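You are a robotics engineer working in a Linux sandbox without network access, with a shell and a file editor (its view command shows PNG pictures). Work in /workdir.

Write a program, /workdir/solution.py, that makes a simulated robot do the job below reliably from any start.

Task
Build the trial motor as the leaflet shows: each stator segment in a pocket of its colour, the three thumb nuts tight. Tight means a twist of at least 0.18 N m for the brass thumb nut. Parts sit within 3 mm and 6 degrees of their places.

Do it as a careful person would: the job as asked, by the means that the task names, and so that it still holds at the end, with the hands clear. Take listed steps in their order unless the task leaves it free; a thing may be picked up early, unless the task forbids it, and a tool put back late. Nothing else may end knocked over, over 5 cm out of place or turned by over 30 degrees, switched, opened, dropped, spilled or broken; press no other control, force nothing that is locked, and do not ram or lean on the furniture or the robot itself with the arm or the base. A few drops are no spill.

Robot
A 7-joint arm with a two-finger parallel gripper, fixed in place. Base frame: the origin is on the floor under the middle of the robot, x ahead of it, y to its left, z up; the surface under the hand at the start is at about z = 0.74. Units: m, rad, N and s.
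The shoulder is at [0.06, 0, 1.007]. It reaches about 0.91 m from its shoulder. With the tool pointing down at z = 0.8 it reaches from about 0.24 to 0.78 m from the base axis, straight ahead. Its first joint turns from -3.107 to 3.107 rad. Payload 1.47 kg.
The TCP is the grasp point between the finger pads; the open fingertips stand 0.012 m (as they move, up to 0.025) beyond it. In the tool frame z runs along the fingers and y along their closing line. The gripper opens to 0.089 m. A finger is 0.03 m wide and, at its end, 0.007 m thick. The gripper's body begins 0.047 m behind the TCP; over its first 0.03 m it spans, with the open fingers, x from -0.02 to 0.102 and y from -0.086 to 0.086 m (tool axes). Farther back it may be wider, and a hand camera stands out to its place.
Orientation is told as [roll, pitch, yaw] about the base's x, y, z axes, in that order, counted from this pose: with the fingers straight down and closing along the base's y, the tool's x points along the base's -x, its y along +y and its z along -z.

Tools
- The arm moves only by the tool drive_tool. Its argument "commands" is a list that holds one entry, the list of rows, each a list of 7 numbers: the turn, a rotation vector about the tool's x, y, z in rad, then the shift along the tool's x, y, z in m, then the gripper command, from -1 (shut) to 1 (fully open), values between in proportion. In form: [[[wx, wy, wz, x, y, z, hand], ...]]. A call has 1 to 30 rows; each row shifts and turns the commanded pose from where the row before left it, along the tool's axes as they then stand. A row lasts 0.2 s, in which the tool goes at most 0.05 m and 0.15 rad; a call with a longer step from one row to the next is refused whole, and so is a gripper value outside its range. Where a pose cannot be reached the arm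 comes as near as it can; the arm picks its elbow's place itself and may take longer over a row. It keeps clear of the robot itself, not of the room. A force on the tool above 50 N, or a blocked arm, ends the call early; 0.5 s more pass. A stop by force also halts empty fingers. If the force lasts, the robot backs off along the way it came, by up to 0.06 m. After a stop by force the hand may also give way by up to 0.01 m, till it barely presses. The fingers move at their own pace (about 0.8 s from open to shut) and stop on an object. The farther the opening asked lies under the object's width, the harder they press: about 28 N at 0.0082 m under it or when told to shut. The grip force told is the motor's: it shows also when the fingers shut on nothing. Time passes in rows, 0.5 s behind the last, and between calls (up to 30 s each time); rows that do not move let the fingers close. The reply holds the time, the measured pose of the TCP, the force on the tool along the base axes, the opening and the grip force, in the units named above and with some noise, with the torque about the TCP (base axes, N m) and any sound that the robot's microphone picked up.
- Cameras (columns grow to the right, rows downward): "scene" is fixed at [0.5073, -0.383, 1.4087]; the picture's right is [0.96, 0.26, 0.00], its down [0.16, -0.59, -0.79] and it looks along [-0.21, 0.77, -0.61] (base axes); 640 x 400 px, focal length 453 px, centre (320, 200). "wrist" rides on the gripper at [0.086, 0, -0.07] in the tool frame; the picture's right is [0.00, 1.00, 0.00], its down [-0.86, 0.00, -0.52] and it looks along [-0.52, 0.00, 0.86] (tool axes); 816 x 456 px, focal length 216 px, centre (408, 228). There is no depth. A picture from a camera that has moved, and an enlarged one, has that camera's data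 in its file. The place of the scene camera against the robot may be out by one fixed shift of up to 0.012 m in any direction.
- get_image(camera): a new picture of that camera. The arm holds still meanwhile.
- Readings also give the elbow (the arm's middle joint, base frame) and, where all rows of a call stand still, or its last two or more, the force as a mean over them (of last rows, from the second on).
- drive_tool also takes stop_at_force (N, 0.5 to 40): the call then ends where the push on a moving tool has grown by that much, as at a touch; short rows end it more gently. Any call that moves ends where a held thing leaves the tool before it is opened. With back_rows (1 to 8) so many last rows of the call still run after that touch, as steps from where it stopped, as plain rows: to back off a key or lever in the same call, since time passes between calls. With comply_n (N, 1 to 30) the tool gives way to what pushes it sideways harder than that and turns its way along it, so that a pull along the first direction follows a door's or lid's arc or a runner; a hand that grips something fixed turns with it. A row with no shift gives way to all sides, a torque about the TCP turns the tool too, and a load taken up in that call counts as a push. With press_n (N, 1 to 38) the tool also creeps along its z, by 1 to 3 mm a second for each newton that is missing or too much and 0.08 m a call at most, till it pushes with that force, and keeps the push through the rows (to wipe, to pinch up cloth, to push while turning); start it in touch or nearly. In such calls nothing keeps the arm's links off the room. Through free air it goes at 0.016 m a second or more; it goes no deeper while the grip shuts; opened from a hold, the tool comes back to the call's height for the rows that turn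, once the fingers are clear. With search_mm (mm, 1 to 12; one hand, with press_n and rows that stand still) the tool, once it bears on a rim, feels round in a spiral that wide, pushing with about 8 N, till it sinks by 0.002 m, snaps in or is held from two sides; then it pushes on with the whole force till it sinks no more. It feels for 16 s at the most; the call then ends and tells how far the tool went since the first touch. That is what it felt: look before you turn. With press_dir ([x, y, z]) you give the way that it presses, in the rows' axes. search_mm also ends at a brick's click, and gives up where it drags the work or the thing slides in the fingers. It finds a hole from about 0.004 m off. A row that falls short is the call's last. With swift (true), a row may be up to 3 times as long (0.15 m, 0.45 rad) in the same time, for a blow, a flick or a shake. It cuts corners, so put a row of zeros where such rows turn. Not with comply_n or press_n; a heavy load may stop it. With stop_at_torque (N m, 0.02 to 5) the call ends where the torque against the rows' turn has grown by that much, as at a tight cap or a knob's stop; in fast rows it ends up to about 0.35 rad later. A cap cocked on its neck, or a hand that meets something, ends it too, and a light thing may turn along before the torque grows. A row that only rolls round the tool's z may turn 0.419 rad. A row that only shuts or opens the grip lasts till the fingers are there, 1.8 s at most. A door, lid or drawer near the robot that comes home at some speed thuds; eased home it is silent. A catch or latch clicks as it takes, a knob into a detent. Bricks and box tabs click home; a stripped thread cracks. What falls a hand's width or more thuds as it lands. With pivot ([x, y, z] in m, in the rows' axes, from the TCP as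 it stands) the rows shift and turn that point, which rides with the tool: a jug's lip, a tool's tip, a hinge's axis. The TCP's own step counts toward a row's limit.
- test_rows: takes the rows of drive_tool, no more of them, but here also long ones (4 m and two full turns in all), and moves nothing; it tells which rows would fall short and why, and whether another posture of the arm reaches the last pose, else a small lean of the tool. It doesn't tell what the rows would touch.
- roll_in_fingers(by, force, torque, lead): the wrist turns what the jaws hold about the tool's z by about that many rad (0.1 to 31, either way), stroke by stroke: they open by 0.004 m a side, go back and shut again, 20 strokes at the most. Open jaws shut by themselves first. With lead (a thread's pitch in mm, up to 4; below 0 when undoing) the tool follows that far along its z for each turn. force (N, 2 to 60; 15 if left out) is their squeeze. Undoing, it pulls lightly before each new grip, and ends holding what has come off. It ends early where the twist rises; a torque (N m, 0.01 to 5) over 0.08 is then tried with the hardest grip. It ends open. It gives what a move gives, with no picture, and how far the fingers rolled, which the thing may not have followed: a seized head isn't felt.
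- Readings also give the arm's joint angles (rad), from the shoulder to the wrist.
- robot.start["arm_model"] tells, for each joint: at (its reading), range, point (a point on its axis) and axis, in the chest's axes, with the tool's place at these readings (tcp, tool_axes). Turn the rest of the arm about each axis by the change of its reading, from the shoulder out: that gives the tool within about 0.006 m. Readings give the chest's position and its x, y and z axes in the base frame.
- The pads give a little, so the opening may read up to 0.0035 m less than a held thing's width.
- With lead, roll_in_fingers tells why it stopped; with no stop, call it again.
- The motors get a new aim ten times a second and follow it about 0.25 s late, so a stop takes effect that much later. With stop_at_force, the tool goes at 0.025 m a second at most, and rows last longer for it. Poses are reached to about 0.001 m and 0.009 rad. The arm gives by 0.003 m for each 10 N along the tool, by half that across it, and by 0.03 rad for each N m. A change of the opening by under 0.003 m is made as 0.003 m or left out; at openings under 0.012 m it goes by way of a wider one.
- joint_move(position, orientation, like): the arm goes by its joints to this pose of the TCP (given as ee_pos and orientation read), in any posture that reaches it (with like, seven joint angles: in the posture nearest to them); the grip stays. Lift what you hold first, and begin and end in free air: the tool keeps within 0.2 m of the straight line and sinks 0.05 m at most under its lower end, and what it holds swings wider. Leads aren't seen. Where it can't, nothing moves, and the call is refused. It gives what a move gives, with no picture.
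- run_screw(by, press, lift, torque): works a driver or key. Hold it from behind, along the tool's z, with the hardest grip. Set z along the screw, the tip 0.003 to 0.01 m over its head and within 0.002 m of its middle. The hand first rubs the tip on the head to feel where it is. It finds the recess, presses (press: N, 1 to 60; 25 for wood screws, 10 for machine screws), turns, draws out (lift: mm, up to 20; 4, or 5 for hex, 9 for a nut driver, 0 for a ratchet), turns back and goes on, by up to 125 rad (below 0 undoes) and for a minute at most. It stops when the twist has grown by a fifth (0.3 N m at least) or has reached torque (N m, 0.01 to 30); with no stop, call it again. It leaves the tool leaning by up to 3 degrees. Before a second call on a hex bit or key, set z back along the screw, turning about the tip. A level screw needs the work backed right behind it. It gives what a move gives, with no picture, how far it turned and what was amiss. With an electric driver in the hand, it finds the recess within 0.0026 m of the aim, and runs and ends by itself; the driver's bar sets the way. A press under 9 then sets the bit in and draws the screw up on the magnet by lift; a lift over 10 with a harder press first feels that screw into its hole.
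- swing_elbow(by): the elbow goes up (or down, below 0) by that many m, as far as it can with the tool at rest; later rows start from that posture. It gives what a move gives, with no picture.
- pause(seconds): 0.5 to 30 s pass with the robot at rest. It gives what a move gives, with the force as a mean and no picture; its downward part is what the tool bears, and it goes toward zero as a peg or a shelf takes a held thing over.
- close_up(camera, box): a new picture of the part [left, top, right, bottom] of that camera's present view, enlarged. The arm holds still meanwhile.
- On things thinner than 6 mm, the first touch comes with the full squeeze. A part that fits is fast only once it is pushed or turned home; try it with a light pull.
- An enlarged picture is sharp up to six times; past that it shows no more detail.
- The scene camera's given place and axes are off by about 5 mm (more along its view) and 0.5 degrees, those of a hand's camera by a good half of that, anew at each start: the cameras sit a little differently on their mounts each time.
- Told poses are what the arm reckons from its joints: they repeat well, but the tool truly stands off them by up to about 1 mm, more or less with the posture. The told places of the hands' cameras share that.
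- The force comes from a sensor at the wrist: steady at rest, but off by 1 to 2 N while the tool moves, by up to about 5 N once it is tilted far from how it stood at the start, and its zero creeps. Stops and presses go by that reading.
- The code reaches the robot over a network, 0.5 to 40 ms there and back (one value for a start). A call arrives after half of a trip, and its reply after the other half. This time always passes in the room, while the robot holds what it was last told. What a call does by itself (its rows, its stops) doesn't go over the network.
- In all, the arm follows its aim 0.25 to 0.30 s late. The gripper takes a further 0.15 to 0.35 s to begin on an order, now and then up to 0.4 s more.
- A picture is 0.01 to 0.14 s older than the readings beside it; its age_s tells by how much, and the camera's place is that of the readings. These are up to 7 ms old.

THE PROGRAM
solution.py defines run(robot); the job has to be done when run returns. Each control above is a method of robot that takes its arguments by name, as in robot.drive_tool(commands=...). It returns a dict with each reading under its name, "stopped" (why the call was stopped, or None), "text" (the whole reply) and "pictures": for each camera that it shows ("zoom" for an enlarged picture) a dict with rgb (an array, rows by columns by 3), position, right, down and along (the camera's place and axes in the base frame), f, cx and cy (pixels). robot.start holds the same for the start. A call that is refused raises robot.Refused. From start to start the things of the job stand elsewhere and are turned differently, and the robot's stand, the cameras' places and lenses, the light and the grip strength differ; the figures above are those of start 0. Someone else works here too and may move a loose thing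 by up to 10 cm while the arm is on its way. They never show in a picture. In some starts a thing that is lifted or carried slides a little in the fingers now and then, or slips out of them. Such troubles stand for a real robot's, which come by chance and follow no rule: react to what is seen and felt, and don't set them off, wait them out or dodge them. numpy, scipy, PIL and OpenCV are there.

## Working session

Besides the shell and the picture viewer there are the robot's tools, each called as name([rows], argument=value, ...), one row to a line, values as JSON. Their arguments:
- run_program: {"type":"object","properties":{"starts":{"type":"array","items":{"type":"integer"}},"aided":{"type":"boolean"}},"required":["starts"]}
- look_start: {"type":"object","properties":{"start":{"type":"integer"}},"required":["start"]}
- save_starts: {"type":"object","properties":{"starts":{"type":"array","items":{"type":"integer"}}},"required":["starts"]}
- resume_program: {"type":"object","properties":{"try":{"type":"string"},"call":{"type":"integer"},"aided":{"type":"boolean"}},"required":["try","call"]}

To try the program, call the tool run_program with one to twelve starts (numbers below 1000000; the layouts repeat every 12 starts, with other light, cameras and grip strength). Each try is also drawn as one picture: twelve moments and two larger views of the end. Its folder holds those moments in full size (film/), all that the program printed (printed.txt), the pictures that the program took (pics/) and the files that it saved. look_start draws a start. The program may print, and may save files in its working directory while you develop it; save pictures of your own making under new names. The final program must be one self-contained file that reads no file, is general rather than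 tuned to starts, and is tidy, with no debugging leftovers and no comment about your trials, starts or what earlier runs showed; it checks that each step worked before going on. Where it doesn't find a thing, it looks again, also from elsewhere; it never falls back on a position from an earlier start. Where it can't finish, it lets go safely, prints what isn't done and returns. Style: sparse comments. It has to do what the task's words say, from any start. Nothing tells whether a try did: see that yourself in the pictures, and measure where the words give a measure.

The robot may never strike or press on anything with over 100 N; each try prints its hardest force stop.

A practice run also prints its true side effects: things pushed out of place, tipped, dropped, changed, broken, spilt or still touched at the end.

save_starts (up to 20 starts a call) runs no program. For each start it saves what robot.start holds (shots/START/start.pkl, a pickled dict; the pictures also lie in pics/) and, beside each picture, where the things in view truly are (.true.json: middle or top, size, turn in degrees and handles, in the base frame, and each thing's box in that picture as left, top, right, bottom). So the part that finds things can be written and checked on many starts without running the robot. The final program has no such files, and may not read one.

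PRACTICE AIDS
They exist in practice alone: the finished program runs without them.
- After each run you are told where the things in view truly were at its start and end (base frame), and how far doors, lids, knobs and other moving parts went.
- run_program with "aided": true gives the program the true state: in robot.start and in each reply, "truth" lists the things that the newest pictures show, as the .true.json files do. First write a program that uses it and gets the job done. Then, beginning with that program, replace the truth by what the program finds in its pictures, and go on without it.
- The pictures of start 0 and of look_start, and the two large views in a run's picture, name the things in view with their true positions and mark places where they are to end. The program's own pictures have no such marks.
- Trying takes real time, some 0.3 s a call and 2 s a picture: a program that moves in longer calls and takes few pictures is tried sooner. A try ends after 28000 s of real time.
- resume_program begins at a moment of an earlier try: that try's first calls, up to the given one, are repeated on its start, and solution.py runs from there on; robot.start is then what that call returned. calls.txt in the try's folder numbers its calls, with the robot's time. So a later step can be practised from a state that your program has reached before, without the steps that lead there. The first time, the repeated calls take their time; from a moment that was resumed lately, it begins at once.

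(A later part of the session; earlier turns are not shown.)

```bash
cd /workdir; cat src/d_kinds.py src/e_calib.py src/f_arm.py
```

```text
# ---------------------------------------------------------------- the hand and its grasps

OPEN = .089
HAND_DOWN = np.diag([1., -1., -1.])
LEANS = (.35, .6, .8, .96, 1.08)
ALL_ROUND = np.arange(24) * TAU / 24


def hand(yaw, lean=0.):
    """Tool axes with the camera's side along yaw and the fingers leaning that way."""
    return rot(yaw * UP) @ rot(-lean * EY) @ HAND_DOWN


def tip(width):
    """How far the fingertips stand beyond the TCP at this opening."""
    return np.sqrt(.055 ** 2 - (.03547 - (OPEN - width) / 2) ** 2) - .02974


def hand_boxes(width):
    """Boxes in the tool frame that hold the fingers (the first eight), the gripper, the camera and the wrist."""
    w, t = width / 2, tip(width)
    finger = np.array([[(-.015, w, t - .013), (.015, w + .007, t)], [(-.015, w, t - .032), (.015, w + .0135, t - .013)],
                       [(-.015, w, t - .052), (.015, w + .025, t - .032)], [(-.015, w, -.06), (.015, w + .043, t - .052)]])
    body = [[(-.02, -.052, -.08), (.02, .052, -.047)], [(-.042, -.055, -.26), (.042, .055, -.077)],
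            [(.02, -.03, -.11), (.103, .03, -.05)], [(-.067, -.03, -.14), (-.02, .03, -.092)]]
    return np.vstack([finger, np.sort(finger * [1, -1, 1], axis=1), body])


@dataclass
class Grasp:
    """The hand's pose on a part. It suits the motor, or rights a fallen part at one of some leans, or only moves it."""
    pose: Pose
    width: float
    cost: float = 0.
    suits: bool = False
    rights: tuple = ()
    inside: bool = False
    opening: float = OPEN
    doubt: float = 0.


def grasp_at(point, yaw, width, lean=0., edge=0., roll=0., **use):
    """The fingertips' line passes through point, edge off its middle."""
    R = rot(roll * heading(yaw)) @ hand(yaw, lean)
    return Grasp(Pose(point - R @ [-edge, 0, tip(width)], R), width, **use)


def pinch(middle, yaw, width, tips, low, cost=0., suits=False, roll=0.):
    """A straight grasp with the fingertips at height tips, and leaning ones with the pads' corners at height low."""
    out = [grasp_at(middle + tips * UP, yaw, width, roll=roll, cost=cost, suits=suits)]
    for lean in LEANS:
        edge = .012 * min(1., lean / .6)
        point = middle + (low + (.015 - edge) * np.sin(lean)) * UP
        out.append(grasp_at(point, yaw, width, lean, edge, roll, cost=cost + 2 * lean, suits=suits and low > .07))
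    return out


def round_grasps(width, tips, low):
    return [g for a in ALL_ROUND for g in pinch(np.zeros(3), a, width, tips, low, suits=True)]


def block_grasps(body, costs, tips, low):
    """Grasps across a block from several sides, given by their angles in degrees."""
    out = []
    for degrees, cost in costs.items():
        x, y = heading(np.radians([degrees, degrees + 90]))
        gripped = body[body[:, 2] > low]
        along, across = gripped @ x, gripped @ y
        touch = min((along[abs(across - e) < MM] for e in (across.min(), across.max())), key=np.ptp)
        middle = touch.mean() * x + (across.min() + across.max()) / 2 * y
        out += [g for s in (-1, 1) for g in pinch(middle, bearing_of(s * x), np.ptp(across), tips, low, cost)]
    return out


def segment_grasps():
    costs = {0: 0, 70: 1, 110: 1, 15: 2, 165: 2, 90: 3, 55: 3, 125: 3, 35: 4, 145: 4}
    return [grasp_at(.037 * UP, a, .03, suits=True) for a in (0, np.pi)] + block_grasps(SEGMENT_BODY, costs, .026, .022)


def ring_grasps():
    walls = [a for a in ALL_ROUND if abs(wrap(a, TAU / 3)) > .5]
    return ([grasp_at(.003 * UP, a, .039, suits=True, inside=True) for a in ALL_ROUND]
            + [g for a in walls for s in (-1, 1) for g in pinch(.0415 * heading(a), a + s * TAU / 4, .023, .003, .003, 1)])


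def righting(point, width, leans, tilt, edge=0., roll=0., turn=TAU / 4, yaw=0.):
    """Grasps from which the hand swings over to turn a part up, leaving it at most tilt to fall by itself."""
    return [grasp_at(np.array(point), yaw, width, -lean, edge, roll,
                     rights=tuple(a for a in (1.05, .92, .8) if -.05 < turn - lean - a < tilt)) for lean in leans]


# ---------------------------------------------------------------- the sorts of parts

@dataclass
class Looks:
    """What gives a part away in a picture: patches of a colour, their height and length, and the search round them.
    A token is an edge that settles a doubt between this attitude and another."""
    masks: tuple
    face: float
    lengths: tuple
    span: float
    turns: tuple = (0,)
    good: float = .62
    blurred: bool = False
    token: np.ndarray = None


@dataclass(eq=False)
class Kind:
    """A sort of part as it stands; for a fallen one, rest is the pose of the standing one's frame."""
    name: str
    count: int
    outline: object
    body: np.ndarray
    looks: Looks
    grasps: list = ()
    rest: Pose = None

    def __post_init__(self):
        self.radius, self.height = norm(self.body[:, :2]).max(), self.body[:, 2].max()


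KINDS = {k.name: k for k in [
    Kind('housing', 1, housing_outline, HOUSING_BODY, Looks(('pale',), .044, (.09, .2), .012, range(0, 40, 4), .5)),
    Kind('ring', 1, ring_outline, RING_BODY, Looks(('copper',), .012, (.06, .11), .004, range(0, 120, 3), .5), ring_grasps()),
    Kind('shield', 1, shield_outline, SHIELD_BODY, Looks(('pale',), .016, (.07, .18), .008, range(0, 120, 3), .5),
         round_grasps(.044, .012, .01)),
    Kind('stand', 1, stand_outline, STAND_BODY, Looks(('pale',), .027, (.035, .08), .014, range(0, 90, 6))),
    Kind('rotor', 1, rotor_outline, ROTOR_BODY, Looks(('yellow',), .05, (.034, .07), .01, good=.55), round_grasps(.012, .085, .078)),
    *[Kind(c, 3, segment_outline(c), SEGMENT_BODY, Looks((c,), .044, (.024, .075), .018, range(0, 360, 10), .55), segment_grasps())
      for c in PAINT],
    Kind('bearing', 2, bearing_outline, drum(16, 0, 16), Looks(('pale', 'neutral'), .016, (.014, .045), .006),
         round_grasps(.032, .0095, .003)),
    Kind('nut', 3, nut_outline, NUT_BODY, Looks(('yellow',), .015, (.02, .045), .008), round_grasps(.026, .007, .004)),
    Kind('spacer', 3, spacer_outline, drum(7.5, 0, 16), Looks(('pale',), .012, (.011, .04), .006), round_grasps(.015, .008, .003))]}
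LOOSE = [k for k in KINDS.values() if k.grasps]


def fallen(name, down, outline, looks, grasps, costs=None):
    """The kind as it lies with a direction of its own down, in a frame whose x runs to its top end."""
    standing, down = KINDS[name], unit(np.array(down, float))
    x = EX if down[2] == 1 else unit(UP - down[2] * down)
    R = np.array([x, np.cross(-down, x), -down])
    points = standing.body @ R.T
    rest = Pose(-(points.min(0) + np.ptp(points, axis=0) * FLAT / 2), R)
    body = rest(standing.body)
    low = .3 * body[:, 2].max()
    return Kind(name, standing.count, lambda eye: moved(outline(rest.inv()(eye)), rest), body, looks,
                grasps + block_grasps(body, costs or {}, low, .6 * low), rest)


def fallen_segments(colour):
    outline, looks = fallen_segment_outline(colour), Looks((colour,), .025, (.014, .07), .024, range(0, 360, 10), .55)
    costs = {90: 0, 0: 2, 60: 3, 120: 3, 30: 3, 150: 3}
    cases = [(-EY, righting([.002, 0, .02], .0374, (.35, .55, .7), .33)),
             (EY, righting([.012, 0, .0018], .0364, (.22,), .33, -.015)),
             (UP, righting([0, 0, .03], .03, (.3, .5), .5))]
    cases += [([.94 * s, -.342, 0], righting([.01, -.0022 * s, .0122], .03, (.25, .45), .33, -.015, .349 * s)) for s in (-1, 1)]
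    return [fallen(colour, down, outline, looks, grasps, costs) for down, grasps in cases]


def fallen_rotor():
    grasps = [grasp_at(np.array([.018, 0, .018]), 0., .012, -lean, suits=True) for lean in (.52, .6)]
    grasps += [g for a in (0, np.pi) for roll in (0, -.4, .4)
               for g in pinch(-.022 * EX + .008 * np.sin(roll) * heading(a + TAU / 4), a, .048, .016, .012, 3 * abs(roll), roll=roll)]
    return fallen('rotor', EX, fallen_rotor_outline, Looks(('neutral',), .024, (.06, .16), .024, range(0, 360, 5), .65, True), grasps)


def fallen_nuts():
    """Upside down, from where it is first stood on its rim; on its rim; and leaning on its collar."""
    looks = Looks(('yellow',), .014, (.01, .045), .012, range(0, 360, 10))
    flips = [g for a in ALL_ROUND for g in righting([0, 0, .0049], .026, (.24,), .3, .001, yaw=a)]
    return [fallen('nut', UP, nut_outline, replace(KINDS['nut'].looks, good=.8, token=arc(7.55, 15.7, ANY, 30)), flips, {a: 0 for a in range(0, 180, 30)}),
            fallen('nut', EX, nut_outline, looks, righting([.0023, 0, .0115], .026, (.35, .2), .45, .007), {0: 0, 90: 0}),
            fallen('nut', [6, 0, -5.6], nut_outline, looks, righting([0, 0, .01], .026, (0.,), .3, .008, turn=.82), {0: 0})]


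FALLEN = {**{c: fallen_segments(c) for c in PAINT}, 'rotor': [fallen_rotor()], 'nut': fallen_nuts(),
          'bearing': [fallen('bearing', EX, fallen_bearing_outline, Looks(('pale',), .028, (.014, .045), .008, range(0, 180, 6)),
                             [g for a in (0, np.pi) for g in righting([0, 0, .0125], .032, (.4, .25), .4, .007, yaw=a)], {0: 0, 90: 0})],
          'spacer': [fallen('spacer', EX, turned_outline([(7.5, 0, 16)], 3.6, LIGHT, 1.3),
                            Looks(('pale',), .008, (.014, .04), .006, range(0, 180, 10)),
                            [g for s in (-1, 1) for g in righting([-.003 * s, 0, .0025], .015, (0.,), .55, .015, yaw=np.arccos(s))],
                            {0: 0, 90: 0})]}
AT_FIRST_SIGHT = LOOSE + FALLEN['nut'][:1]
ON_TABLE = (.004, .004, .0003, .001, .001, .2)


@dataclass(eq=False)
class Part:
    kind: Kind
    pose: Pose
    score: float = 1.
    slant: float = 0.

    @property
    def rank(self):
        return KINDS[self.kind.name].radius

    @property
    def points(self):
        return self.pose(self.kind.body)


def stray_part(name, top):
    """A part of unknown attitude, as a block under these points of its top."""
    depth = min(KINDS[name].height, .03)
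    pose = upright(top.mean(0) - depth * UP)
    rim = pose.inv()(top[ConvexHull(top[:, :2]).vertices])
    body = np.vstack([rim - h * UP for h in (0, depth / 2, depth)])
    widths = {a: np.ptp(rim @ heading(np.radians(a + 90))) for a in range(0, 180, 10)}
    grasps = [replace(g, doubt=.012) for sink, cost in ((.6, 0), (.4, 2), (.2, 5))
              for g in block_grasps(body, {a: cost + 150 * w for a, w in widths.items() if w < .07}, (1 - sink) * depth, (.9 - sink) * depth)]
    return Part(Kind(name, 1, None, body, replace(KINDS[name].looks, face=depth), grasps, ORIGIN), pose)


def match(view, kind, p, span):
    poses = [upright(p, a) for a in np.radians(kind.looks.turns)]
    rough, pose = view.search(kind.outline, poses, span, max(1.5 * MM, span / 8))
    if rough < .2:
        return Part(kind, pose, 0.)
    score, pose = refine([view], kind.outline, pose, ON_TABLE)
    if kind.looks.blurred:
        score = view.stands_out(kind.outline, pose)
    if kind.looks.token is not None:
        score *= 1.5 * (refine([view], lambda eye: kind.looks.token, pose, np.full(6, .0005), (.9, .7))[0] > .42)
    return Part(kind, pose, score, norm(unit(pose.p - view.eye)[:2]))


def detect(view, table, kinds, wanted):
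    """Finds the parts of these kinds in one picture, at the places that are wanted."""
    found = []
    for kind in kinds:
        looks, tried = kind.looks, []
        for mask in looks.masks:
            for middle, deepest, length in blobs(view, view.masks[mask], table + looks.face):
                p = (deepest if kind.name in ('housing', 'shield') else middle) * FLAT + table * UP
                if looks.lengths[0] < length < looks.lengths[1] and wanted(p) and all(norm(p - t) > looks.span / 2 for t in tried):
                    tried.append(p)
                    found.append(match(view, kind, p, looks.span))
    return [f for f in found if f.score > f.kind.looks.good]


def match_housing(view, p, turns, span):
    """Finds the housing in a picture whose camera is not yet calibrated."""
    poses = [upright(p + dz * UP, a) for a in turns for dz in (-.007, 0, .007)]
    pose = view.search(housing_outline, poses, span, .002)[1]
    return refine([view], housing_outline, pose, (.01, .01, .01, .02, .02, .1), (3, 2, 1.2, .7))


def calibrate(views, housing, doubt):
    """Fits the camera's mount and the housing's pose together to views from all round; doubt is that of its height."""
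    found = []
    for view in views:
        score, pose = match_housing(view, housing.p, [housing.yaw], .02)
        if score > .5:
            found.append((view, view.edges(housing_outline, pose, .7 * MM)))
    if len(found) < 4:
        raise Trouble('the housing is not seen well enough')

    def misses(x):
        pose, out = upright(housing.p + x[6:9], housing.yaw + x[9]), [.3 * x[:6] / .005, x[8:9] / doubt]
        for view, (P, uv, n, _) in found:
            view.remount(x[:6])
            out.append(((uv - view.project(pose(P))) * n).sum(1))
        return np.concatenate(out)

    x = least_squares(misses, np.zeros(10), x_scale=1e-3).x
    fit = least_squares(misses, x, x_scale=1e-3, loss='cauchy', f_scale=.4)
    misses(fit.x)
    return fit.x[:6], upright(housing.p + fit.x[6:9], housing.yaw + fit.x[9])


def find_leaflet(views, housing, facing):
    """Looks for the foot of the standing leaflet beyond the housing."""
    maps = [cv2.blur(m['pale'] - 1. * m['table'], (5, 5)).astype(np.float32) for m in (v.masks for v in views)]
    rows = LEAFLET_EDGE[::2]
    probes = np.vstack([rows[:, :3] + s * .014 * rows[:, 6:9] for s in (-1, 1)])
    sense = np.repeat([1, -1], len(rows))
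    grid = np.stack(np.meshgrid(np.arange(.12, .5, .015), np.arange(-.4, .4, .02), [0.]), -1).reshape(-1, 3)
    places = housing.p + grid @ rot(facing * UP).T
    best = (0., None)
    for yaw in facing - TAU / 4 + np.arange(-.75, .8, .075):
        P = places[:, None] + probes @ rot(yaw * UP).T
        seen = [v.shows(P) for v in views]
        votes = sum(v.colours(v.project(P), m)[..., 0] * s for v, m, s in zip(views, maps, seen))
        score = (votes / np.maximum(sum(seen), 1) * sense).mean(1)
        if score.max() > best[0]:
            best = (score.max(), upright(places[score.argmax()], yaw))
    if best[0] < .35:
        return None
    return refine(views, lambda eye: LEAFLET_EDGE, best[1], (.02, .02, 1e-5, .05, 1e-5, .1), (20, 10, 5, 3))[1]


# ---------------------------------------------------------------- the arm

CAMERA_AXES = np.array([[0, 1, 0], [-.856, 0, -.517], [-.517, 0, .856]]).T
TWIST_LIMIT = 2.8
LINK_RADIUS = .055
BODY_ROOM = .19


def box_gap(points, boxes):
    """The least distance from the points to the boxes, below zero inside one."""
    near = points[((points > boxes.min((0, 1)) - .03) & (points < boxes.max((0, 1)) + .03)).all(1)]
    d = np.maximum(boxes[:, :1] - near, near - boxes[:, 1:])
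    return (norm(np.maximum(d, 0)) + np.minimum(d.max(-1), 0)).min(initial=.03)


def lowest(pose, boxes):
    return pose.p[2] + (boxes * pose.R[2]).min(1).sum(1).min()


def between(a, b, t):
    return Pose(a.p + t * (b.p - a.p), a.R @ rot(t * rotvec(a.R.T @ b.R)))


def apart(a, b):
    return norm(b.p - a.p), norm(rotvec(a.R.T @ b.R))


def straight(a, b, step=.03, turn=.12):
    distance, angle = apart(a, b)
    n = int(max(distance / step, angle / turn)) + 1
    return [between(a, b, (i + 1) / n) for i in range(n)]


class Arm:
    """Keeps track of the commanded pose and turns paths into rows."""

    def __init__(self, robot):
        model = robot.start['arm_model']
        joints = np.array(model['point']) + robot.start['chest position']
        along = np.array(model['tool_axes'][2])
        to_tcp = np.array(model['tcp']) - model['point'][5]
        self.robot, self.shoulder = robot, joints[1]
        self.span = norm(joints[3] - joints[1]) + norm(joints[5] - joints[3])
        self.length, self.crank = to_tcp @ along, norm(np.cross(to_tcp, along))
        self.lens = robot.start['pictures']['wrist']
        self.asked = OPEN
        self.read(robot.start)
        self.aim = self.pose

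    def read(self, reply):
        self.reply = reply
        self.pose = Pose(np.array(reply['ee_pos'], float),
                         Rotation.from_euler('xyz', reply['orientation']).as_matrix() @ DOWN)
        self.width, self.force = reply['gripper_width'], np.array(reply['wrist_force'], float)
        return reply.get('stopped')

    def azimuth(self, p):
        return bearing_of(p - self.shoulder)

    def around(self, azimuth, radius, height):
        return self.shoulder * FLAT + radius * heading(azimuth) + height * UP

    def polar(self, pose):
        """Azimuth, radius, height, lean (two) and the wrist's twist of a pose."""
        az = self.azimuth(pose.p)
        R = rot(-az * UP) @ pose.R
        axis = np.cross(-UP, R[:, 2])
        lean = unit(axis) * np.arctan2(norm(axis), -R[2, 2])
        return np.array([az, norm((pose.p - self.shoulder)[:2]), pose.p[2], *lean[:2],
                         -bearing_of(rot(-lean) @ R[:, 0])])

    def unpolar(self, c):
        return Pose(self.around(*c[:3]), rot(c[0] * UP) @ rot([c[3], c[4], 0]) @ hand(-c[5]))

    def wrist(self, pose):
        z, out = pose.R[:, 2], heading(self.azimuth(pose.p))
        return pose.p - self.length * z - self.crank * unit(out - (out @ z) * z)

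    def links(self, pose):
        """Middles of balls that hold the wrist and the forearm."""
        wrist = self.wrist(pose)
        side, back = heading(self.azimuth(wrist) + TAU / 4), unit(self.shoulder - wrist)
        return wrist + np.array([.03 * side, -.03 * side, .06 * back, .12 * back, .18 * back])

    def spare(self, pose):
        return self.span - norm(self.wrist(pose) - self.shoulder)

    def leeway(self, pose):
        """How much nearer to the robot's body the wrist may come."""
        return (self.wrist(pose) - self.shoulder) @ heading(self.azimuth(pose.p)) - BODY_ROOM

    def reaches(self, pose):
        az, *_, twist = self.polar(pose)
        return self.spare(pose) > .006 and self.leeway(pose) > 0 and abs(twist) + pose.tilt < TWIST_LIMIT and abs(az) < 1.95

    def drawn_in(self, pose):
        """The pose, nearer to the base if it is out of reach."""
        while self.spare(pose) < .005 and norm((pose.p - self.shoulder)[:2]) > .3:
            pose = pose + -.003 * heading(self.azimuth(pose.p))
        return pose

    def swing(self, a, b, step=.04, turn=.13):
        """A path round the base that starts and ends softly; the hand tips over only in the arm's plane."""
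        a, b = self.polar(a), self.polar(b)
        knots = np.array([a, a, b, b])
        if abs(a[4] - b[4]) > .3:
            knots[1:3, 3] = 0.
        d = np.diff(knots, axis=0)
        marks = np.cumsum(np.r_[0, 1e-6 + np.maximum(np.hypot(d[:, 0] * max(a[1], b[1]), d[:, 1]) / step,
                                                     (abs(d[:, 0] - d[:, 5]) + norm(d[:, 3:5])) / turn)])
        n = int(marks[-1])
        steps = np.ones(n + 1) if n < 2 else np.r_[.5, np.ones(n), .5]
        at = np.cumsum(np.r_[0, steps]) / steps.sum() * marks[-1]
        return [self.unpolar(c) for c in np.array([np.interp(at, marks, column) for column in knots.T]).T]

    def follow(self, path, **options):
        """Drives through the poses and tells why it stopped early, if it did."""
        grip = float(np.clip(2 * self.asked / OPEN - 1, -1, 1))
        for i in range(0, len(path), 30):
            piece = path[i:i + 30]
            steps = [a.inv() @ b for a, b in zip([self.aim] + piece, piece)]
            rows = [[*map(float, rotvec(s.R)), *map(float, s.p), grip] for s in steps]
            stopped = self.read(self.robot.drive_tool(commands=[rows], **options))
            distance, angle = apart(self.pose, piece[-1])
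            if not stopped and norm(self.force) < 8 and (distance > .012 or angle > .08) and 'press_n' not in options:
                stopped = 'the arm fell short'
            self.aim = self.pose if stopped or 'press_n' in options else piece[-1]
            if stopped:
                return stopped

    def glide(self, path):
        """Follows a path through free air."""
        stopped = self.follow(path)
        if not stopped and norm(self.force) > 12:
            stopped, self.aim = 'something is in the way', self.pose
        return stopped

    def move(self, goal, step=.03, **options):
        return self.follow(straight(self.aim, goal, step), **options)

    def feel(self, goal, force):
        """Goes slowly towards the goal till something is touched."""
        return self.move(goal, .0025, stop_at_force=force)

    def resync(self):
        """In free air the commanded pose is the measured one, up to rounding."""
        distance, angle = apart(self.aim, self.pose)
        if distance > .001 or angle > .007:
            self.aim = self.pose

    def settle(self, goal):
        for _ in range(4):
            if abs(goal.p - self.pose.p).max() < .00062 and abs(rotvec(goal.R @ self.pose.R.T)).max() < .007:
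                break
            self.aim = self.pose
            stopped = self.glide(straight(self.aim, goal) + [goal])
            if stopped:
                return stopped
        self.aim = goal

    def awry(self):
        """Whether the elbow or the wrist has wandered out of the arm's plane."""
        q = np.abs(self.reply['joint angles'])
        return q[4] > 1.9 or self.pose.tilt < .2 and max(q[2], q[4]) > .5

    def straighten(self):
        """Goes by the joints to a plain posture, with the fingers down at the present height."""
        az, radius, height, _, _, twist = self.polar(self.pose)
        twist = np.clip(twist, -2, 2)
        for higher in (0, .08):
            goal = Pose(self.around(az, np.clip(radius, .4, .52), height + higher), hand(az - twist))
            with suppress(self.robot.Refused):
                self.read(self.robot.joint_move(position=goal.p.tolist(), like=[float(a) for a in (az, 0, 0, 1.4, 0, 1.4, twist)],
                                                orientation=Rotation.from_matrix(goal.R @ DOWN).as_euler('xyz').tolist()))
                break
        self.aim = self.pose

    def grip(self, width):
        self.asked = min(max(width, 0.), OPEN)
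        return self.follow([self.aim])

    def picture(self, point, zoom):
        x, y, z = (self.pose.inv()(point) - CAMERA_AT) @ CAMERA_AXES
        half = np.array([self.lens['cx'], self.lens['cy']])
        middle = np.clip(half + self.lens['f'] * np.array([x, y]) / max(z, .01), half / zoom, 2 * half - half / zoom)
        box = [int(round(v)) for v in (*(middle - half / zoom), *(middle + half / zoom))]
        return self.robot.close_up(camera='wrist', box=box)['pictures']['zoom']
```

```bash
cd /workdir; cat src/g_bench.py
```

```text
# ---------------------------------------------------------------- the bench

SURVEY_BOX = [190, 16, 626, 260]
TABLE_COLOUR = np.array([75, 135, 95])
PLATE_HALF, PLATE_TOP, RIM_TOP = .09, .01, .044


@dataclass
class Load:
    """A part in the hand, with its pose in the tool frame."""
    kind: Kind
    held: Pose
    grasp: Grasp


class Bench:
    """Knows what stands where on the table, and moves the hand clear of it."""

    def __init__(self, robot):
        self.robot, self.arm = robot, Arm(robot)
        self.mount, self.gain, self.table = np.zeros(6), 1., TABLE_GUESS
        self.housing = self.plate = self.studs = self.leaflet = self.load = self.lost = self.before = None
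        self.loose, self.stands, self.built, self.known_top, self.may_lie = [], [], [], [], set()

    def obstacles(self, without=None):
        clouds = [p.points for p in self.loose + self.stands + self.built if p is not without]
        if self.studs:
            clouds += [self.studs(HOUSING_BODY), self.plate(PLATE_BODY)]
        if self.leaflet:
            clouds.append(self.leaflet(LEAFLET_BODY))
        return np.vstack(clouds + [np.zeros((1, 3))])

    def gap(self, pose, width, points):
        """The room between the arm's end and the points."""
        points = points[norm(points - pose.p) < .5]
        links = cdist(self.arm.links(pose), points).min(initial=1.) - LINK_RADIUS
        return min(box_gap(pose.inv()(points), hand_boxes(width)), links)

    def passes(self, pose, points, floor):
        width = max(self.arm.width, self.arm.asked)
        if lowest(pose, hand_boxes(width)) < self.table + floor:
            return False
        if self.load:
            at, body = pose @ self.load.held, self.load.kind.body
            box = np.array([[body.min(0), body.max(0)]])
            if lowest(at, box) < self.table + floor or box_gap(at.inv()(points), box) < .014:
                return False
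        return self.gap(pose, width, points) > .014

    def drive(self, path):
        self.expect_free(self.arm.glide(path))

    def expect_free(self, stopped):
        self.check_hold(stopped)
        if stopped:
            raise Trouble(f'the arm was stopped: {stopped}')

    def check_hold(self, stopped=None):
        load, arm = self.load, self.arm
        if load and ('left the tool' in (stopped or '') or not load.grasp.inside and arm.width < load.grasp.width / 3):
            self.load, self.lost = None, arm.pose.p
            raise Trouble(f'the {load.kind.name} has left the fingers')

    def travel(self, goal, floor=.06):
        """Goes up, round and down to the goal, no higher than the things on the way ask."""
        arm, points = self.arm, self.obstacles()
        distance, angle = apart(arm.pose, goal)
        if not self.load and (distance > .1 or angle > .5):
            self.unwind()
        arm.resync()
        way, need = arm.swing(arm.aim, goal), []
        for pose in way:
            while pose.p[2] < self.table + .42 and not self.passes(arm.drawn_in(pose), points, floor):
                pose = pose + .008 * UP
            need.append(pose.p[2])
        need = maximum_filter1d(need, 3)
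        level = np.minimum(np.maximum.accumulate(need), np.maximum.accumulate(need[::-1])[::-1])
        way = [arm.drawn_in(pose + (z - pose.p[2]) * UP) for pose, z in zip(way, level)]
        path = straight(arm.aim, way[0]) + way[:1]
        for a, b in zip(way, way[1:]):
            path += straight(a, b, .048, .145)
        self.drive(path + way[-1:] + straight(way[-1], goal) + [goal])

    def rise(self, height):
        """Lifts the empty hand straight up."""
        arm = self.arm
        arm.resync()
        goal = arm.drawn_in(arm.aim + height * UP)
        for _ in range(3):
            stopped = arm.follow(straight(arm.aim, goal, .02) + [goal])
            if 'left the tool' not in (stopped or ''):
                return self.expect_free(stopped)

    def rise_to(self, height):
        if self.arm.pose.p[2] < self.table + height - .005:
            self.rise(self.table + height - self.arm.pose.p[2])

    def unwind(self):
        if self.arm.awry():
            try:
                self.rise_to(.29)
            except Trouble:
                if self.arm.pose.p[2] < self.table + .2:
                    raise
            self.arm.straighten()

    def settle(self, goal):
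        self.expect_free(self.arm.settle(goal))

    def view(self, point, zoom):
        return self.screened(View(self.arm.picture(point, zoom), self.mount, self.gain))

    def screened(self, view):
        width = self.load.grasp.width if self.load and self.load.grasp.inside else self.arm.width
        view.screens = [(self.arm.pose.inv(), lo - .0007, hi + .0007) for lo, hi in hand_boxes(width)[:8]]
        return view

    def overlook(self, p, side):
        """Takes a wide picture of a place from above."""
        arm = self.arm
        yaw = arm.azimuth(p) - side * TAU / 4
        self.travel(arm.drawn_in(Pose(p * FLAT + (self.table + .2) * UP - .05 * heading(yaw), hand(yaw))), .13)
        return self.view(p, 1.4)

    def sweep(self, radius, height, side=1.):
        """Takes pictures of the whole table in reach."""
        arm, views = self.arm, []
        azimuths = np.linspace(-.5, 1.75, 8) if side > 0 else np.linspace(-.4, 1.8, 8)
        for az in azimuths[::1 if arm.azimuth(arm.pose.p) < .6 else -1]:
            self.travel(Pose(arm.around(az, radius, self.table + height), hand(az - side * TAU / 4)), .13)
            picture = self.robot.close_up(camera='wrist', box=SURVEY_BOX)['pictures']['zoom']
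            views.append(self.screened(View(picture, self.mount, self.gain)))
        return views

    def explore(self):
        """Finds the housing, the leaflet and the parts, and calibrates the camera on the way."""
        arm = self.arm
        twist = arm.reply['joint angles'][6]
        start = Pose(arm.aim.p * FLAT + max(arm.aim.p[2], self.table + .3) * UP, rot(.15 * twist * UP) @ arm.aim.R)
        self.drive(straight(arm.aim, start))
        for radius, side in ((.56, 1), (.46, -1), (.62, -1)):
            views = self.sweep(radius, .31, side)
            self.balance(views)
            found = [p for v in views for p in self.housings(v)]
            if found:
                break
        else:
            raise Trouble('the housing is not found')
        self.housing = max(found, key=lambda p: p.score).pose
        self.leaflet = find_leaflet(views, self.housing, arm.azimuth(self.housing.p))
        self.measure_housing()
        for view in views:
            view.remount(self.mount)
        self.leaflet = find_leaflet(views, self.housing, arm.azimuth(self.housing.p))
        self.take_stock(views)
        self.remember_fixture()

    def balance(self, views):
        greens = np.vstack([v.img[v.masks['table']][::20, :3] for v in views])
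        change = TABLE_COLOUR / np.median(greens, 0) if len(greens) else np.ones(3)
        self.gain = self.gain * change
        for view in views:
            view.recolour(change)

    def housings(self, view):
        kind = KINDS['housing']
        for _, deepest, length in blobs(view, view.masks['pale'], self.table + RIM_TOP):
            if kind.looks.lengths[0] < length < kind.looks.lengths[1]:
                score, pose = match_housing(view, deepest * FLAT + self.table * UP, np.radians(kind.looks.turns), .016)
                if score > kind.looks.good:
                    yield Part(kind, upright(pose.p, pose.yaw), score)

    def measure_housing(self):
        arm, views = self.arm, []
        middle = self.housing.p + .04 * UP
        stations = [(-2.5, .04, 0, .2), (-1.15, .16, .35, .18), (0, .04, 0, .2), (1.15, -.02, -.35, .2), (2.5, .04, 0, .2)]
        for turn, back, lean, height in stations[::1 if arm.polar(arm.pose)[5] > 0 else -1]:
            yaw = arm.azimuth(middle) + turn
            R = hand(yaw, -lean)
            self.travel(Pose(middle + height * UP + back * heading(yaw) - R @ CAMERA_AT, R), .125)
            views.append(self.view(middle, 1.7))
        self.mount, self.housing = calibrate(views, self.housing, .01)
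        self.find_studs(views)
        self.table = self.housing.p[2]
        self.table = self.touch(self.studs(.06 * heading(TAU / 6) + RIM_TOP * UP), self.studs.yaw + TAU / 6) - RIM_TOP
        self.mount, self.housing = calibrate(views, upright(self.housing.p * FLAT + self.table * UP, self.housing.yaw), 1e-5)
        self.find_studs(views)
        self.pockets = [upright(self.housing(POCKET_RADIUS * heading(a)), self.housing.yaw + a - TAU / 4) for a in NINTHS]
        marks = self.housing(.0605 * heading(NINTHS) + RIM_TOP * UP)
        paint = np.median([v.colours(v.project(marks))[:, :3] for v in views], 0)
        self.colours = [max(PAINT, key=lambda c: rgb @ PAINT[c][:3]) for rgb in paint]
        if any(self.colours.count(c) != 3 for c in PAINT):
            raise Trouble('the colours of the pockets are not clear')

    def find_studs(self, views):
        def best(outline, yaws):
            poses = [upright(self.housing.p, a) for a in yaws]
            return max(poses, key=lambda pose: sum(v.search(outline, [pose], 0, step)[0] for v in views))
        step = .5 * MM
        self.studs = best(stud_outline, self.housing.yaw + TAU / 18 + NINTHS[:3])
        step = 2 * MM
        self.plate = best(plate_outline, np.radians(np.arange(0, 90, 1.5)))

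    def touch(self, point, radial):
        """Feels the height of a surface with the closed fingertips."""
        arm = self.arm
        yaw = arm.azimuth(point) + wrap(radial + TAU / 4 - arm.azimuth(point), np.pi)
        over = Pose(point + (tip(0) + .008) * UP, hand(yaw))
        arm.asked = 0.
        self.travel(over, .125)
        self.settle(over)
        if not arm.feel(over + -.016 * UP, 4):
            raise Trouble('the housing is not felt')
        height = arm.pose.p[2] - tip(0)
        self.drive(straight(arm.aim, over + .07 * UP))
        return height

    def fixture_view(self, pose):
        self.arm.asked = OPEN
        self.travel(pose)
        self.settle(pose)
        return self.view(self.housing.p + .03 * UP, 1.6)

    def remember_fixture(self):
        """Keeps a picture of the motor from above, against which a part that falls on it will show."""
        R = hand(self.arm.azimuth(self.housing.p) - np.copysign(1.2, self.arm.polar(self.arm.pose)[5]), .2)
        pose = Pose(self.housing.p + .3 * UP - R @ CAMERA_AT, R)
        self.before = (pose, self.fixture_view(pose))

    def find_stray(self, name):
        pose, before = self.before
        now = self.fixture_view(pose)
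        pixels = novelty(before, now, self.table + .04, lambda P: abs(self.plate.inv()(P)[..., :2]).max(-1) < PLATE_HALF + .025)
        if len(pixels) * now.pixel(self.housing.p) ** 2 < (.009) ** 2:
            return None
        other = self.fixture_view(pose + .06 * pose.R[:, 1])
        z = level_of(pixels[::1 + len(pixels) // 600], now, other, self.table + np.arange(.01, .15, .002))
        return stray_part(name, now.at_height(pixels, z))

    def on_fixture(self, p):
        if abs(self.plate.inv()(p)[:2]).max() < PLATE_HALF:
            return True
        if self.leaflet:
            x, y, _ = self.leaflet.inv()(p)
            return abs(x) < LEAFLET_WIDTH / 2 + .005 and y > -.005
        return False

    def may_stand(self, p):
        return .24 < norm((p - self.arm.shoulder)[:2]) < .97 and not self.on_fixture(p)

    def missing(self, name, parts=()):
        return KINDS[name].count - sum(p.kind.name == name for p in [*self.built, *parts])

    def lying_parts(self, view, standing, wanted):
        sure = [p for p in standing if p.score > .78]
        kinds = [k for name in self.may_lie if self.missing(name) for k in FALLEN.get(name, ()) if k not in AT_FIRST_SIGHT]
        return detect(view, self.table, kinds, lambda p: wanted(p) and all(norm(p - s.pose.p) > s.rank for s in sure))

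    def take_stock(self, views):
        """Makes the list of loose parts anew from pictures of the whole table."""
        def best(found):
            kept = []
            for part in sorted(found, key=lambda p: (-p.rank, p.slant / 3 - p.score)):
                if self.missing(part.kind.name, kept) and not any(overlap(part, other) for other in kept):
                    kept.append(part)
            return kept
        found = [p for v in views for p in detect(v, self.table, [KINDS['stand']] + AT_FIRST_SIGHT, self.may_stand)]
        standing = best(found)
        self.may_lie |= {k.name for k in LOOSE if self.missing(k.name, standing)}
        kept = best(found + [p for v in views for p in self.lying_parts(v, standing, self.may_stand)])
        self.stands = [p for p in kept if not p.kind.grasps] or self.stands
        self.loose = [p for p in kept if p.kind.grasps]
        self.known_top += [p.pose.p for p in kept if p.score > .75 and not p.kind.rest]

    def notice(self, view, near, within):
        """Brings the list of loose parts up to date round a place, and gives those that the picture shows."""
        def wanted(p):
            return norm((p - near)[:2]) < within and self.may_stand(p)
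        for part in self.loose[:]:
            top = part.points[part.kind.body[:, 2] > part.kind.looks.face - .006]
            shown = view.shows(top)
            bare = view.colours(view.project(top), view.masks['table'].astype(np.float32))[shown]
            if shown.mean() > .6 and wanted(part.pose.p) and bare.mean() > .85:
                self.loose.remove(part)
        found, seen = detect(view, self.table, [k for k in AT_FIRST_SIGHT if self.missing(k.name)], wanted), []
        for part in sorted(found + self.lying_parts(view, found, wanted), key=lambda p: (-p.rank, -p.score)):
            clash = [other for other in self.loose + self.stands if overlap(part, other)]
            if not any(other in seen or other.rank > part.rank + MM for other in clash):
                self.loose = [other for other in self.loose if other not in clash] + [part]
                seen.append(part)
        return seen


def overlap(a, b):
    """Whether two finds claim the same room."""
    if norm((a.pose.p - b.pose.p)[:2]) > a.kind.radius + b.kind.radius:
        return False
    small, large = sorted((a, b), key=lambda p: p.kind.radius)
    if a.kind.name != b.kind.name and small.score > .85 and norm(a.pose.p - b.pose.p) > .03:
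        return False
    return norm((large.points - small.pose.p)[:, :2]).min() < max(.004, .6 * min(small.kind.radius, .02))
```

```bash
cd /workdir; cat src/h_handling.py
```

```text
# ---------------------------------------------------------------- taking and putting down

FIRM_HOLD = (.002, .0006, .0003, .003, .004, .02)
LOOSE_HOLD = (.003, .002, .003, .02, .08, .04)


def cramped(gap):
    return 1500 * max(0., .006 - gap) + 30 * (gap < .0005)


class Handling(Bench):
    """Plans grasps, takes parts up and puts them down."""

    def __init__(self, robot):
        super().__init__(robot)
        self.tried, self.bad_spots, self.searches = [], [], 0

    def strain(self, pose):
        """The cost of turning the wrist to a pose and of holding it there."""
        twist = self.arm.polar(pose)[5]
        return (.2 * abs(twist - self.arm.polar(self.arm.pose)[5]) + 3 * max(0., abs(twist) + pose.tilt - 2.3)
                + 2 * pose.tilt * abs(twist) + 30 * max(0., .05 - self.arm.leeway(pose)))

    def plan_grasp(self, part, seats):
        """Gives the cheapest grasp on a part, with its cost."""
        arm, kind, options = self.arm, part.kind, []
        for grasp in kind.grasps:
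            pose = part.pose @ grasp.pose
            if arm.reaches(pose) and arm.reaches(pose + .03 * UP):
                on_part = (kind.rest or ORIGIN).inv() @ grasp.pose
                suits = grasp.suits and any(arm.reaches(seat @ on_part) for seat in seats)
                detour = 0 if suits else 3 if grasp.rights or not kind.rest else 8
                failures = sum(d < .01 and a < .2 for d, a in (apart(pose, t) for t in self.tried))
                options.append((grasp.cost + detour + 2 * failures + self.strain(pose), replace(grasp, suits=suits), pose))
        points, best = self.obstacles(part), (np.inf, None)
        for cost, grasp, pose in sorted(options, key=lambda o: o[0]):
            for extra, play in ((0, .016), (1, .008)):
                if cost + extra < best[0]:
                    opening = min(OPEN, grasp.width + grasp.doubt / 2 + (-.011 if grasp.inside else play))
                    total = cost + extra + cramped(min(self.gap(pose + h * UP, opening, points) for h in (0, .025)))
                    if total < best[0]:
                        best = (total, replace(grasp, opening=opening))
        return best

    def over(self, part, grasp, room):
        """The pose above a grasp at which the fingers are that far over the part's top."""
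        goal = part.pose @ grasp.pose
        return goal + (part.points[:, 2].max() - lowest(goal, hand_boxes(grasp.width)[:1]) + room) * UP

    def station(self, part, grasp):
        """The pose from which the part is looked at before it is taken; its camera looks from above."""
        pose = self.over(part, grasp, .045)
        if pose.R[2, 0] < -.1:
            pose = Pose(part.pose.p + (part.kind.height + .06) * UP - .03 * heading(pose.yaw), hand(pose.yaw))
        return self.arm.drawn_in(pose)

    def approach(self, name, seats):
        """Goes over a part of this name, and looks till it is seen where the hand is."""
        part, unclear = None, []
        for _ in range(8):
            choice = [part] if part else [p for p in self.loose if p.kind.name == name]
            if not choice:
                self.look_for(name)
                continue
            (_, grasp), chosen = min(((self.plan_grasp(p, seats), p) for p in choice), key=lambda o: o[0][0])
            if grasp is None:
                self.loose, part = [p for p in self.loose if p not in choice], None
                continue
            station, place = self.station(chosen, grasp), chosen.pose.p
            distance, angle = apart(self.arm.pose, station)
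            if part and distance < .012 and angle < .4:
                return part, grasp
            self.arm.asked = grasp.opening
            self.travel(station)
            seen = self.notice(self.view(place + chosen.kind.looks.face * UP, 1.8), place, .13)
            if chosen in self.loose and any(norm(place - p) < .008 for p in unclear):
                return chosen, grasp
            self.loose = [p for p in self.loose if p is not chosen]
            seen = [p for p in seen if p.kind.name == name]
            part = next((p for p in seen if norm(p.pose.p - place) < .012), None)
            if not seen:
                unclear.append(place)
                self.look_round(name, place)
        raise Trouble(f'the {name} is not found in reach')

    def look_round(self, name, place):
        """Looks for a part, standing or fallen, near a place and then on the motor, and takes it off that."""
        self.may_lie.add(name)
        self.arm.asked = OPEN
        for side in (1, -1) if self.arm.polar(self.arm.pose)[5] > 0 else (-1, 1):
            self.notice(self.overlook(place, side), place, .3)
            if self.missing(name, self.loose) < 1:
                return
        stray = self.find_stray(name)
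        grasp = stray and self.plan_grasp(stray, [])[1]
        if grasp:
            self.lost, self.arm.asked = place, grasp.opening
            self.travel(self.over(stray, grasp, .03))
            self.take(stray, grasp)
            self.lost = None
            self.put_down()

    def look_for(self, name):
        """Looks over the whole table, from another side each time."""
        self.searches += 1
        if self.searches > 8:
            raise Missing(f'no {name} part is found')
        self.may_lie.add(name)
        self.arm.asked = OPEN
        radius, height, side = ((.6, .27, -1), (.45, .27, 1), (.62, .31, 1), (.4, .31, -1))[self.searches % 4]
        self.take_stock(self.sweep(radius, height, side))

    def take(self, part, grasp):
        arm, kind = self.arm, part.kind
        goal, over = part.pose @ grasp.pose, self.over(part, grasp, .008)
        self.tried.append(goal)
        arm.asked = grasp.opening
        if apart(arm.aim, over)[1] > .15:
            self.drive(straight(arm.aim, arm.drawn_in(over + .03 * UP)))
        self.drive(straight(arm.aim, over) + [over])
        self.settle(over)
        if arm.feel(goal, 5) and arm.pose.p[2] > goal.p[2] + .002 + grasp.doubt:
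            raise Trouble(f'the fingers met something on the way to the {kind.name}')
        arm.grip(grasp.width + .016 if grasp.inside else 0.)
        if not grasp.inside and not max(.005, grasp.width - .006 - 2 * grasp.doubt) < arm.width < grasp.width + .004 + .001 * grasp.cost:
            arm.grip(grasp.opening)
            raise Trouble(f'the {kind.name} is not between the fingers')
        planned, actual = grasp.pose.inv(), arm.pose.inv() @ part.pose
        between_tips = grasp.pose([0, 0, tip(grasp.width)])
        R = rot(rotvec(actual.R @ planned.R.T) * EY) @ planned.R
        self.load = Load(kind, Pose(actual(between_tips) * (1 - EY) - R @ between_tips, R), grasp)
        if kind.rest and (grasp.suits or grasp.rights):
            self.load = Load(KINDS[kind.name], self.load.held @ kind.rest, grasp)
        self.loose = [p for p in self.loose if p is not part]
        self.tried.pop()
        stuck = arm.move(arm.drawn_in(over), .005, stop_at_force=20)
        self.check_hold(stuck)
        if stuck:
            self.let_go(grasp.opening, .05)
            raise Trouble(f'the {kind.name} does not come up')

    def fetch(self, name, seats):
        """Takes a part in a grasp that suits its seat, first putting it where that is possible."""
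        for _ in range(6):
            part, grasp = self.approach(name, seats)
            self.take(part, grasp)
            if grasp.suits:
                return
            self.put_down()
        raise Trouble(f'no good hold on the {name} is found')

    def attitudes(self, azimuth):
        """The hand's orientations in which the held part can be put down, with their costs."""
        load = self.load
        if load.grasp.rights:
            return [(hand(azimuth + t, lean), 2 * (max(load.grasp.rights) - lean))
                    for lean in load.grasp.rights for t in (0, -.4, .4, -.8, .8)]
        if load.kind.rest:
            yaws = azimuth + ALL_ROUND[::2]
        else:
            twists = (0., -.4, .4) if load.held.tilt > .2 else (-TAU / 4, TAU / 4)
            yaws = azimuth - np.array(twists) - load.held.inv().yaw
        return [(rot(a * UP) @ load.held.R.T, 0.) for a in yaws]

    def free_place(self):
        """A pose for the held part on a bare spot of the table, from where it is easy to take."""
        arm, load, points = self.arm, self.load, self.obstacles()
        hull = ConvexHull(np.array(self.known_top + list(self.plate(PLATE_BODY)))[:, :2]).equations
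        spots = np.array([arm.around(az, r, self.table) for az in np.arange(-.6, 1.8, .05) for r in np.arange(.36, .69, .025)])
        outside = (spots[:, :2] @ hull[:, :2].T + hull[:, 2]).max(1)
        room = cKDTree(points[:, :2]).query(spots[:, :2])[0] - min(load.kind.radius, .055)
        costs = 3 * norm(spots - arm.pose.p) + 60 * np.maximum(0, .045 - room) + 40 * np.maximum(0, outside + .03)
        costs += sum(10 * (norm(spots - spot) < .07) for spot in self.bad_spots)
        onward = [g for g in load.kind.grasps if load.kind.rest and (g.suits or g.rights)]
        best = (np.inf, None)
        for i in np.argsort(costs)[:80]:
            for R, cost in self.attitudes(arm.azimuth(spots[i])) if costs[i] < best[0] else ():
                body = load.kind.body @ (R @ load.held.R).T
                place = Pose(spots[i] - body.min(0) - np.ptp(body, axis=0) * FLAT / 2, R @ load.held.R)
                pose = place @ load.held.inv()
                cost += costs[i] + self.strain(pose)
                if cost < best[0] and arm.reaches(pose):
                    cost += cramped(self.gap(pose, load.grasp.width + .02, points) - .004)
                    cost += cramped(cKDTree(place(load.kind.body)).query(points, distance_upper_bound=.03)[0].min() - .01)
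                    if onward and cost < best[0]:
                        cost += min([8] + [self.strain(place @ g.pose) + cramped(self.gap(place @ g.pose, g.width + .016, points) - .004)
                                           for g in onward if arm.reaches(place @ g.pose) and arm.spare(place @ g.pose) > .025])
                    best = min(best, (cost, place), key=lambda o: o[0])
        if best[1] is None:
            raise Trouble('there is no room to put the part down')
        return best[1]

    def put_down(self):
        arm, load = self.arm, self.load
        place = self.free_place()
        goal, spot = place @ load.held.inv(), place.p * FLAT + self.table * UP
        self.bad_spots.append(spot)
        self.travel(goal + .05 * UP)
        self.settle(goal + .05 * UP)
        margin = .012 + load.grasp.doubt
        touched = arm.feel(goal + -margin * UP, 4)
        self.check_hold(touched)
        if not touched or arm.pose.p[2] > goal.p[2] + margin:
            raise Trouble('the table is not felt where it should be')
        if load.grasp.suits or load.grasp.rights:
            self.bad_spots.pop()
        self.loose.append(Part(load.kind, upright(spot, place.yaw)))
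        self.let_go(load.grasp.width + (-.011 if load.grasp.inside else .02), load.kind.height + .01)

    def let_go(self, opening, height):
        self.load = None
        self.arm.grip(opening)
        self.rise(height)

    def measure_load(self, margin):
        """Sees how the part lies in the fingers now, if it can; a slide has to match the picture better by that margin."""
        arm, load = self.arm, self.load
        kind, top = load.kind, upright(load.kind.height * UP)

        def outline(eye):
            return moved((shaded_nut_outline if kind.name == 'nut' else kind.outline)(top(eye)), top.inv())
        view = self.view((arm.pose @ load.held)([0, 0, kind.looks.face]), 1.7 if kind.radius > .05 else 2.5)
        view.least_shown = .3
        slack = LOOSE_HOLD if load.grasp.inside else FIRM_HOLD
        score, pose = refine([view], outline, arm.pose @ load.held @ top, slack, (2.5, 2, 1.2, .7, .7), arm.pose.R)
        pads = upright((tip(arm.width) - .004) * UP)
        to_beat = max(score + margin, .55)
        for pitch in sorted(np.linspace(-.48, .48, 37), key=abs) if kind.name == 'rotor' else [0.]:
            poses = [arm.pose @ pads @ Pose(z * UP, rot(pitch * EY)) @ pads.inv() @ load.held @ top for z in np.arange(-.003, .01, .003)]
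            slid = refine([view], outline, view.search(outline, poses, .009, .0015)[1], LOOSE_HOLD, (2, 1.2, .7, .7), arm.pose.R)
            if slid[0] > to_beat:
                score, pose = slid
                to_beat = score + .02
            if score > .8:
                break
        if score > .45:
            load.held = arm.pose.inv() @ pose @ top.inv()
        return score > .45
```

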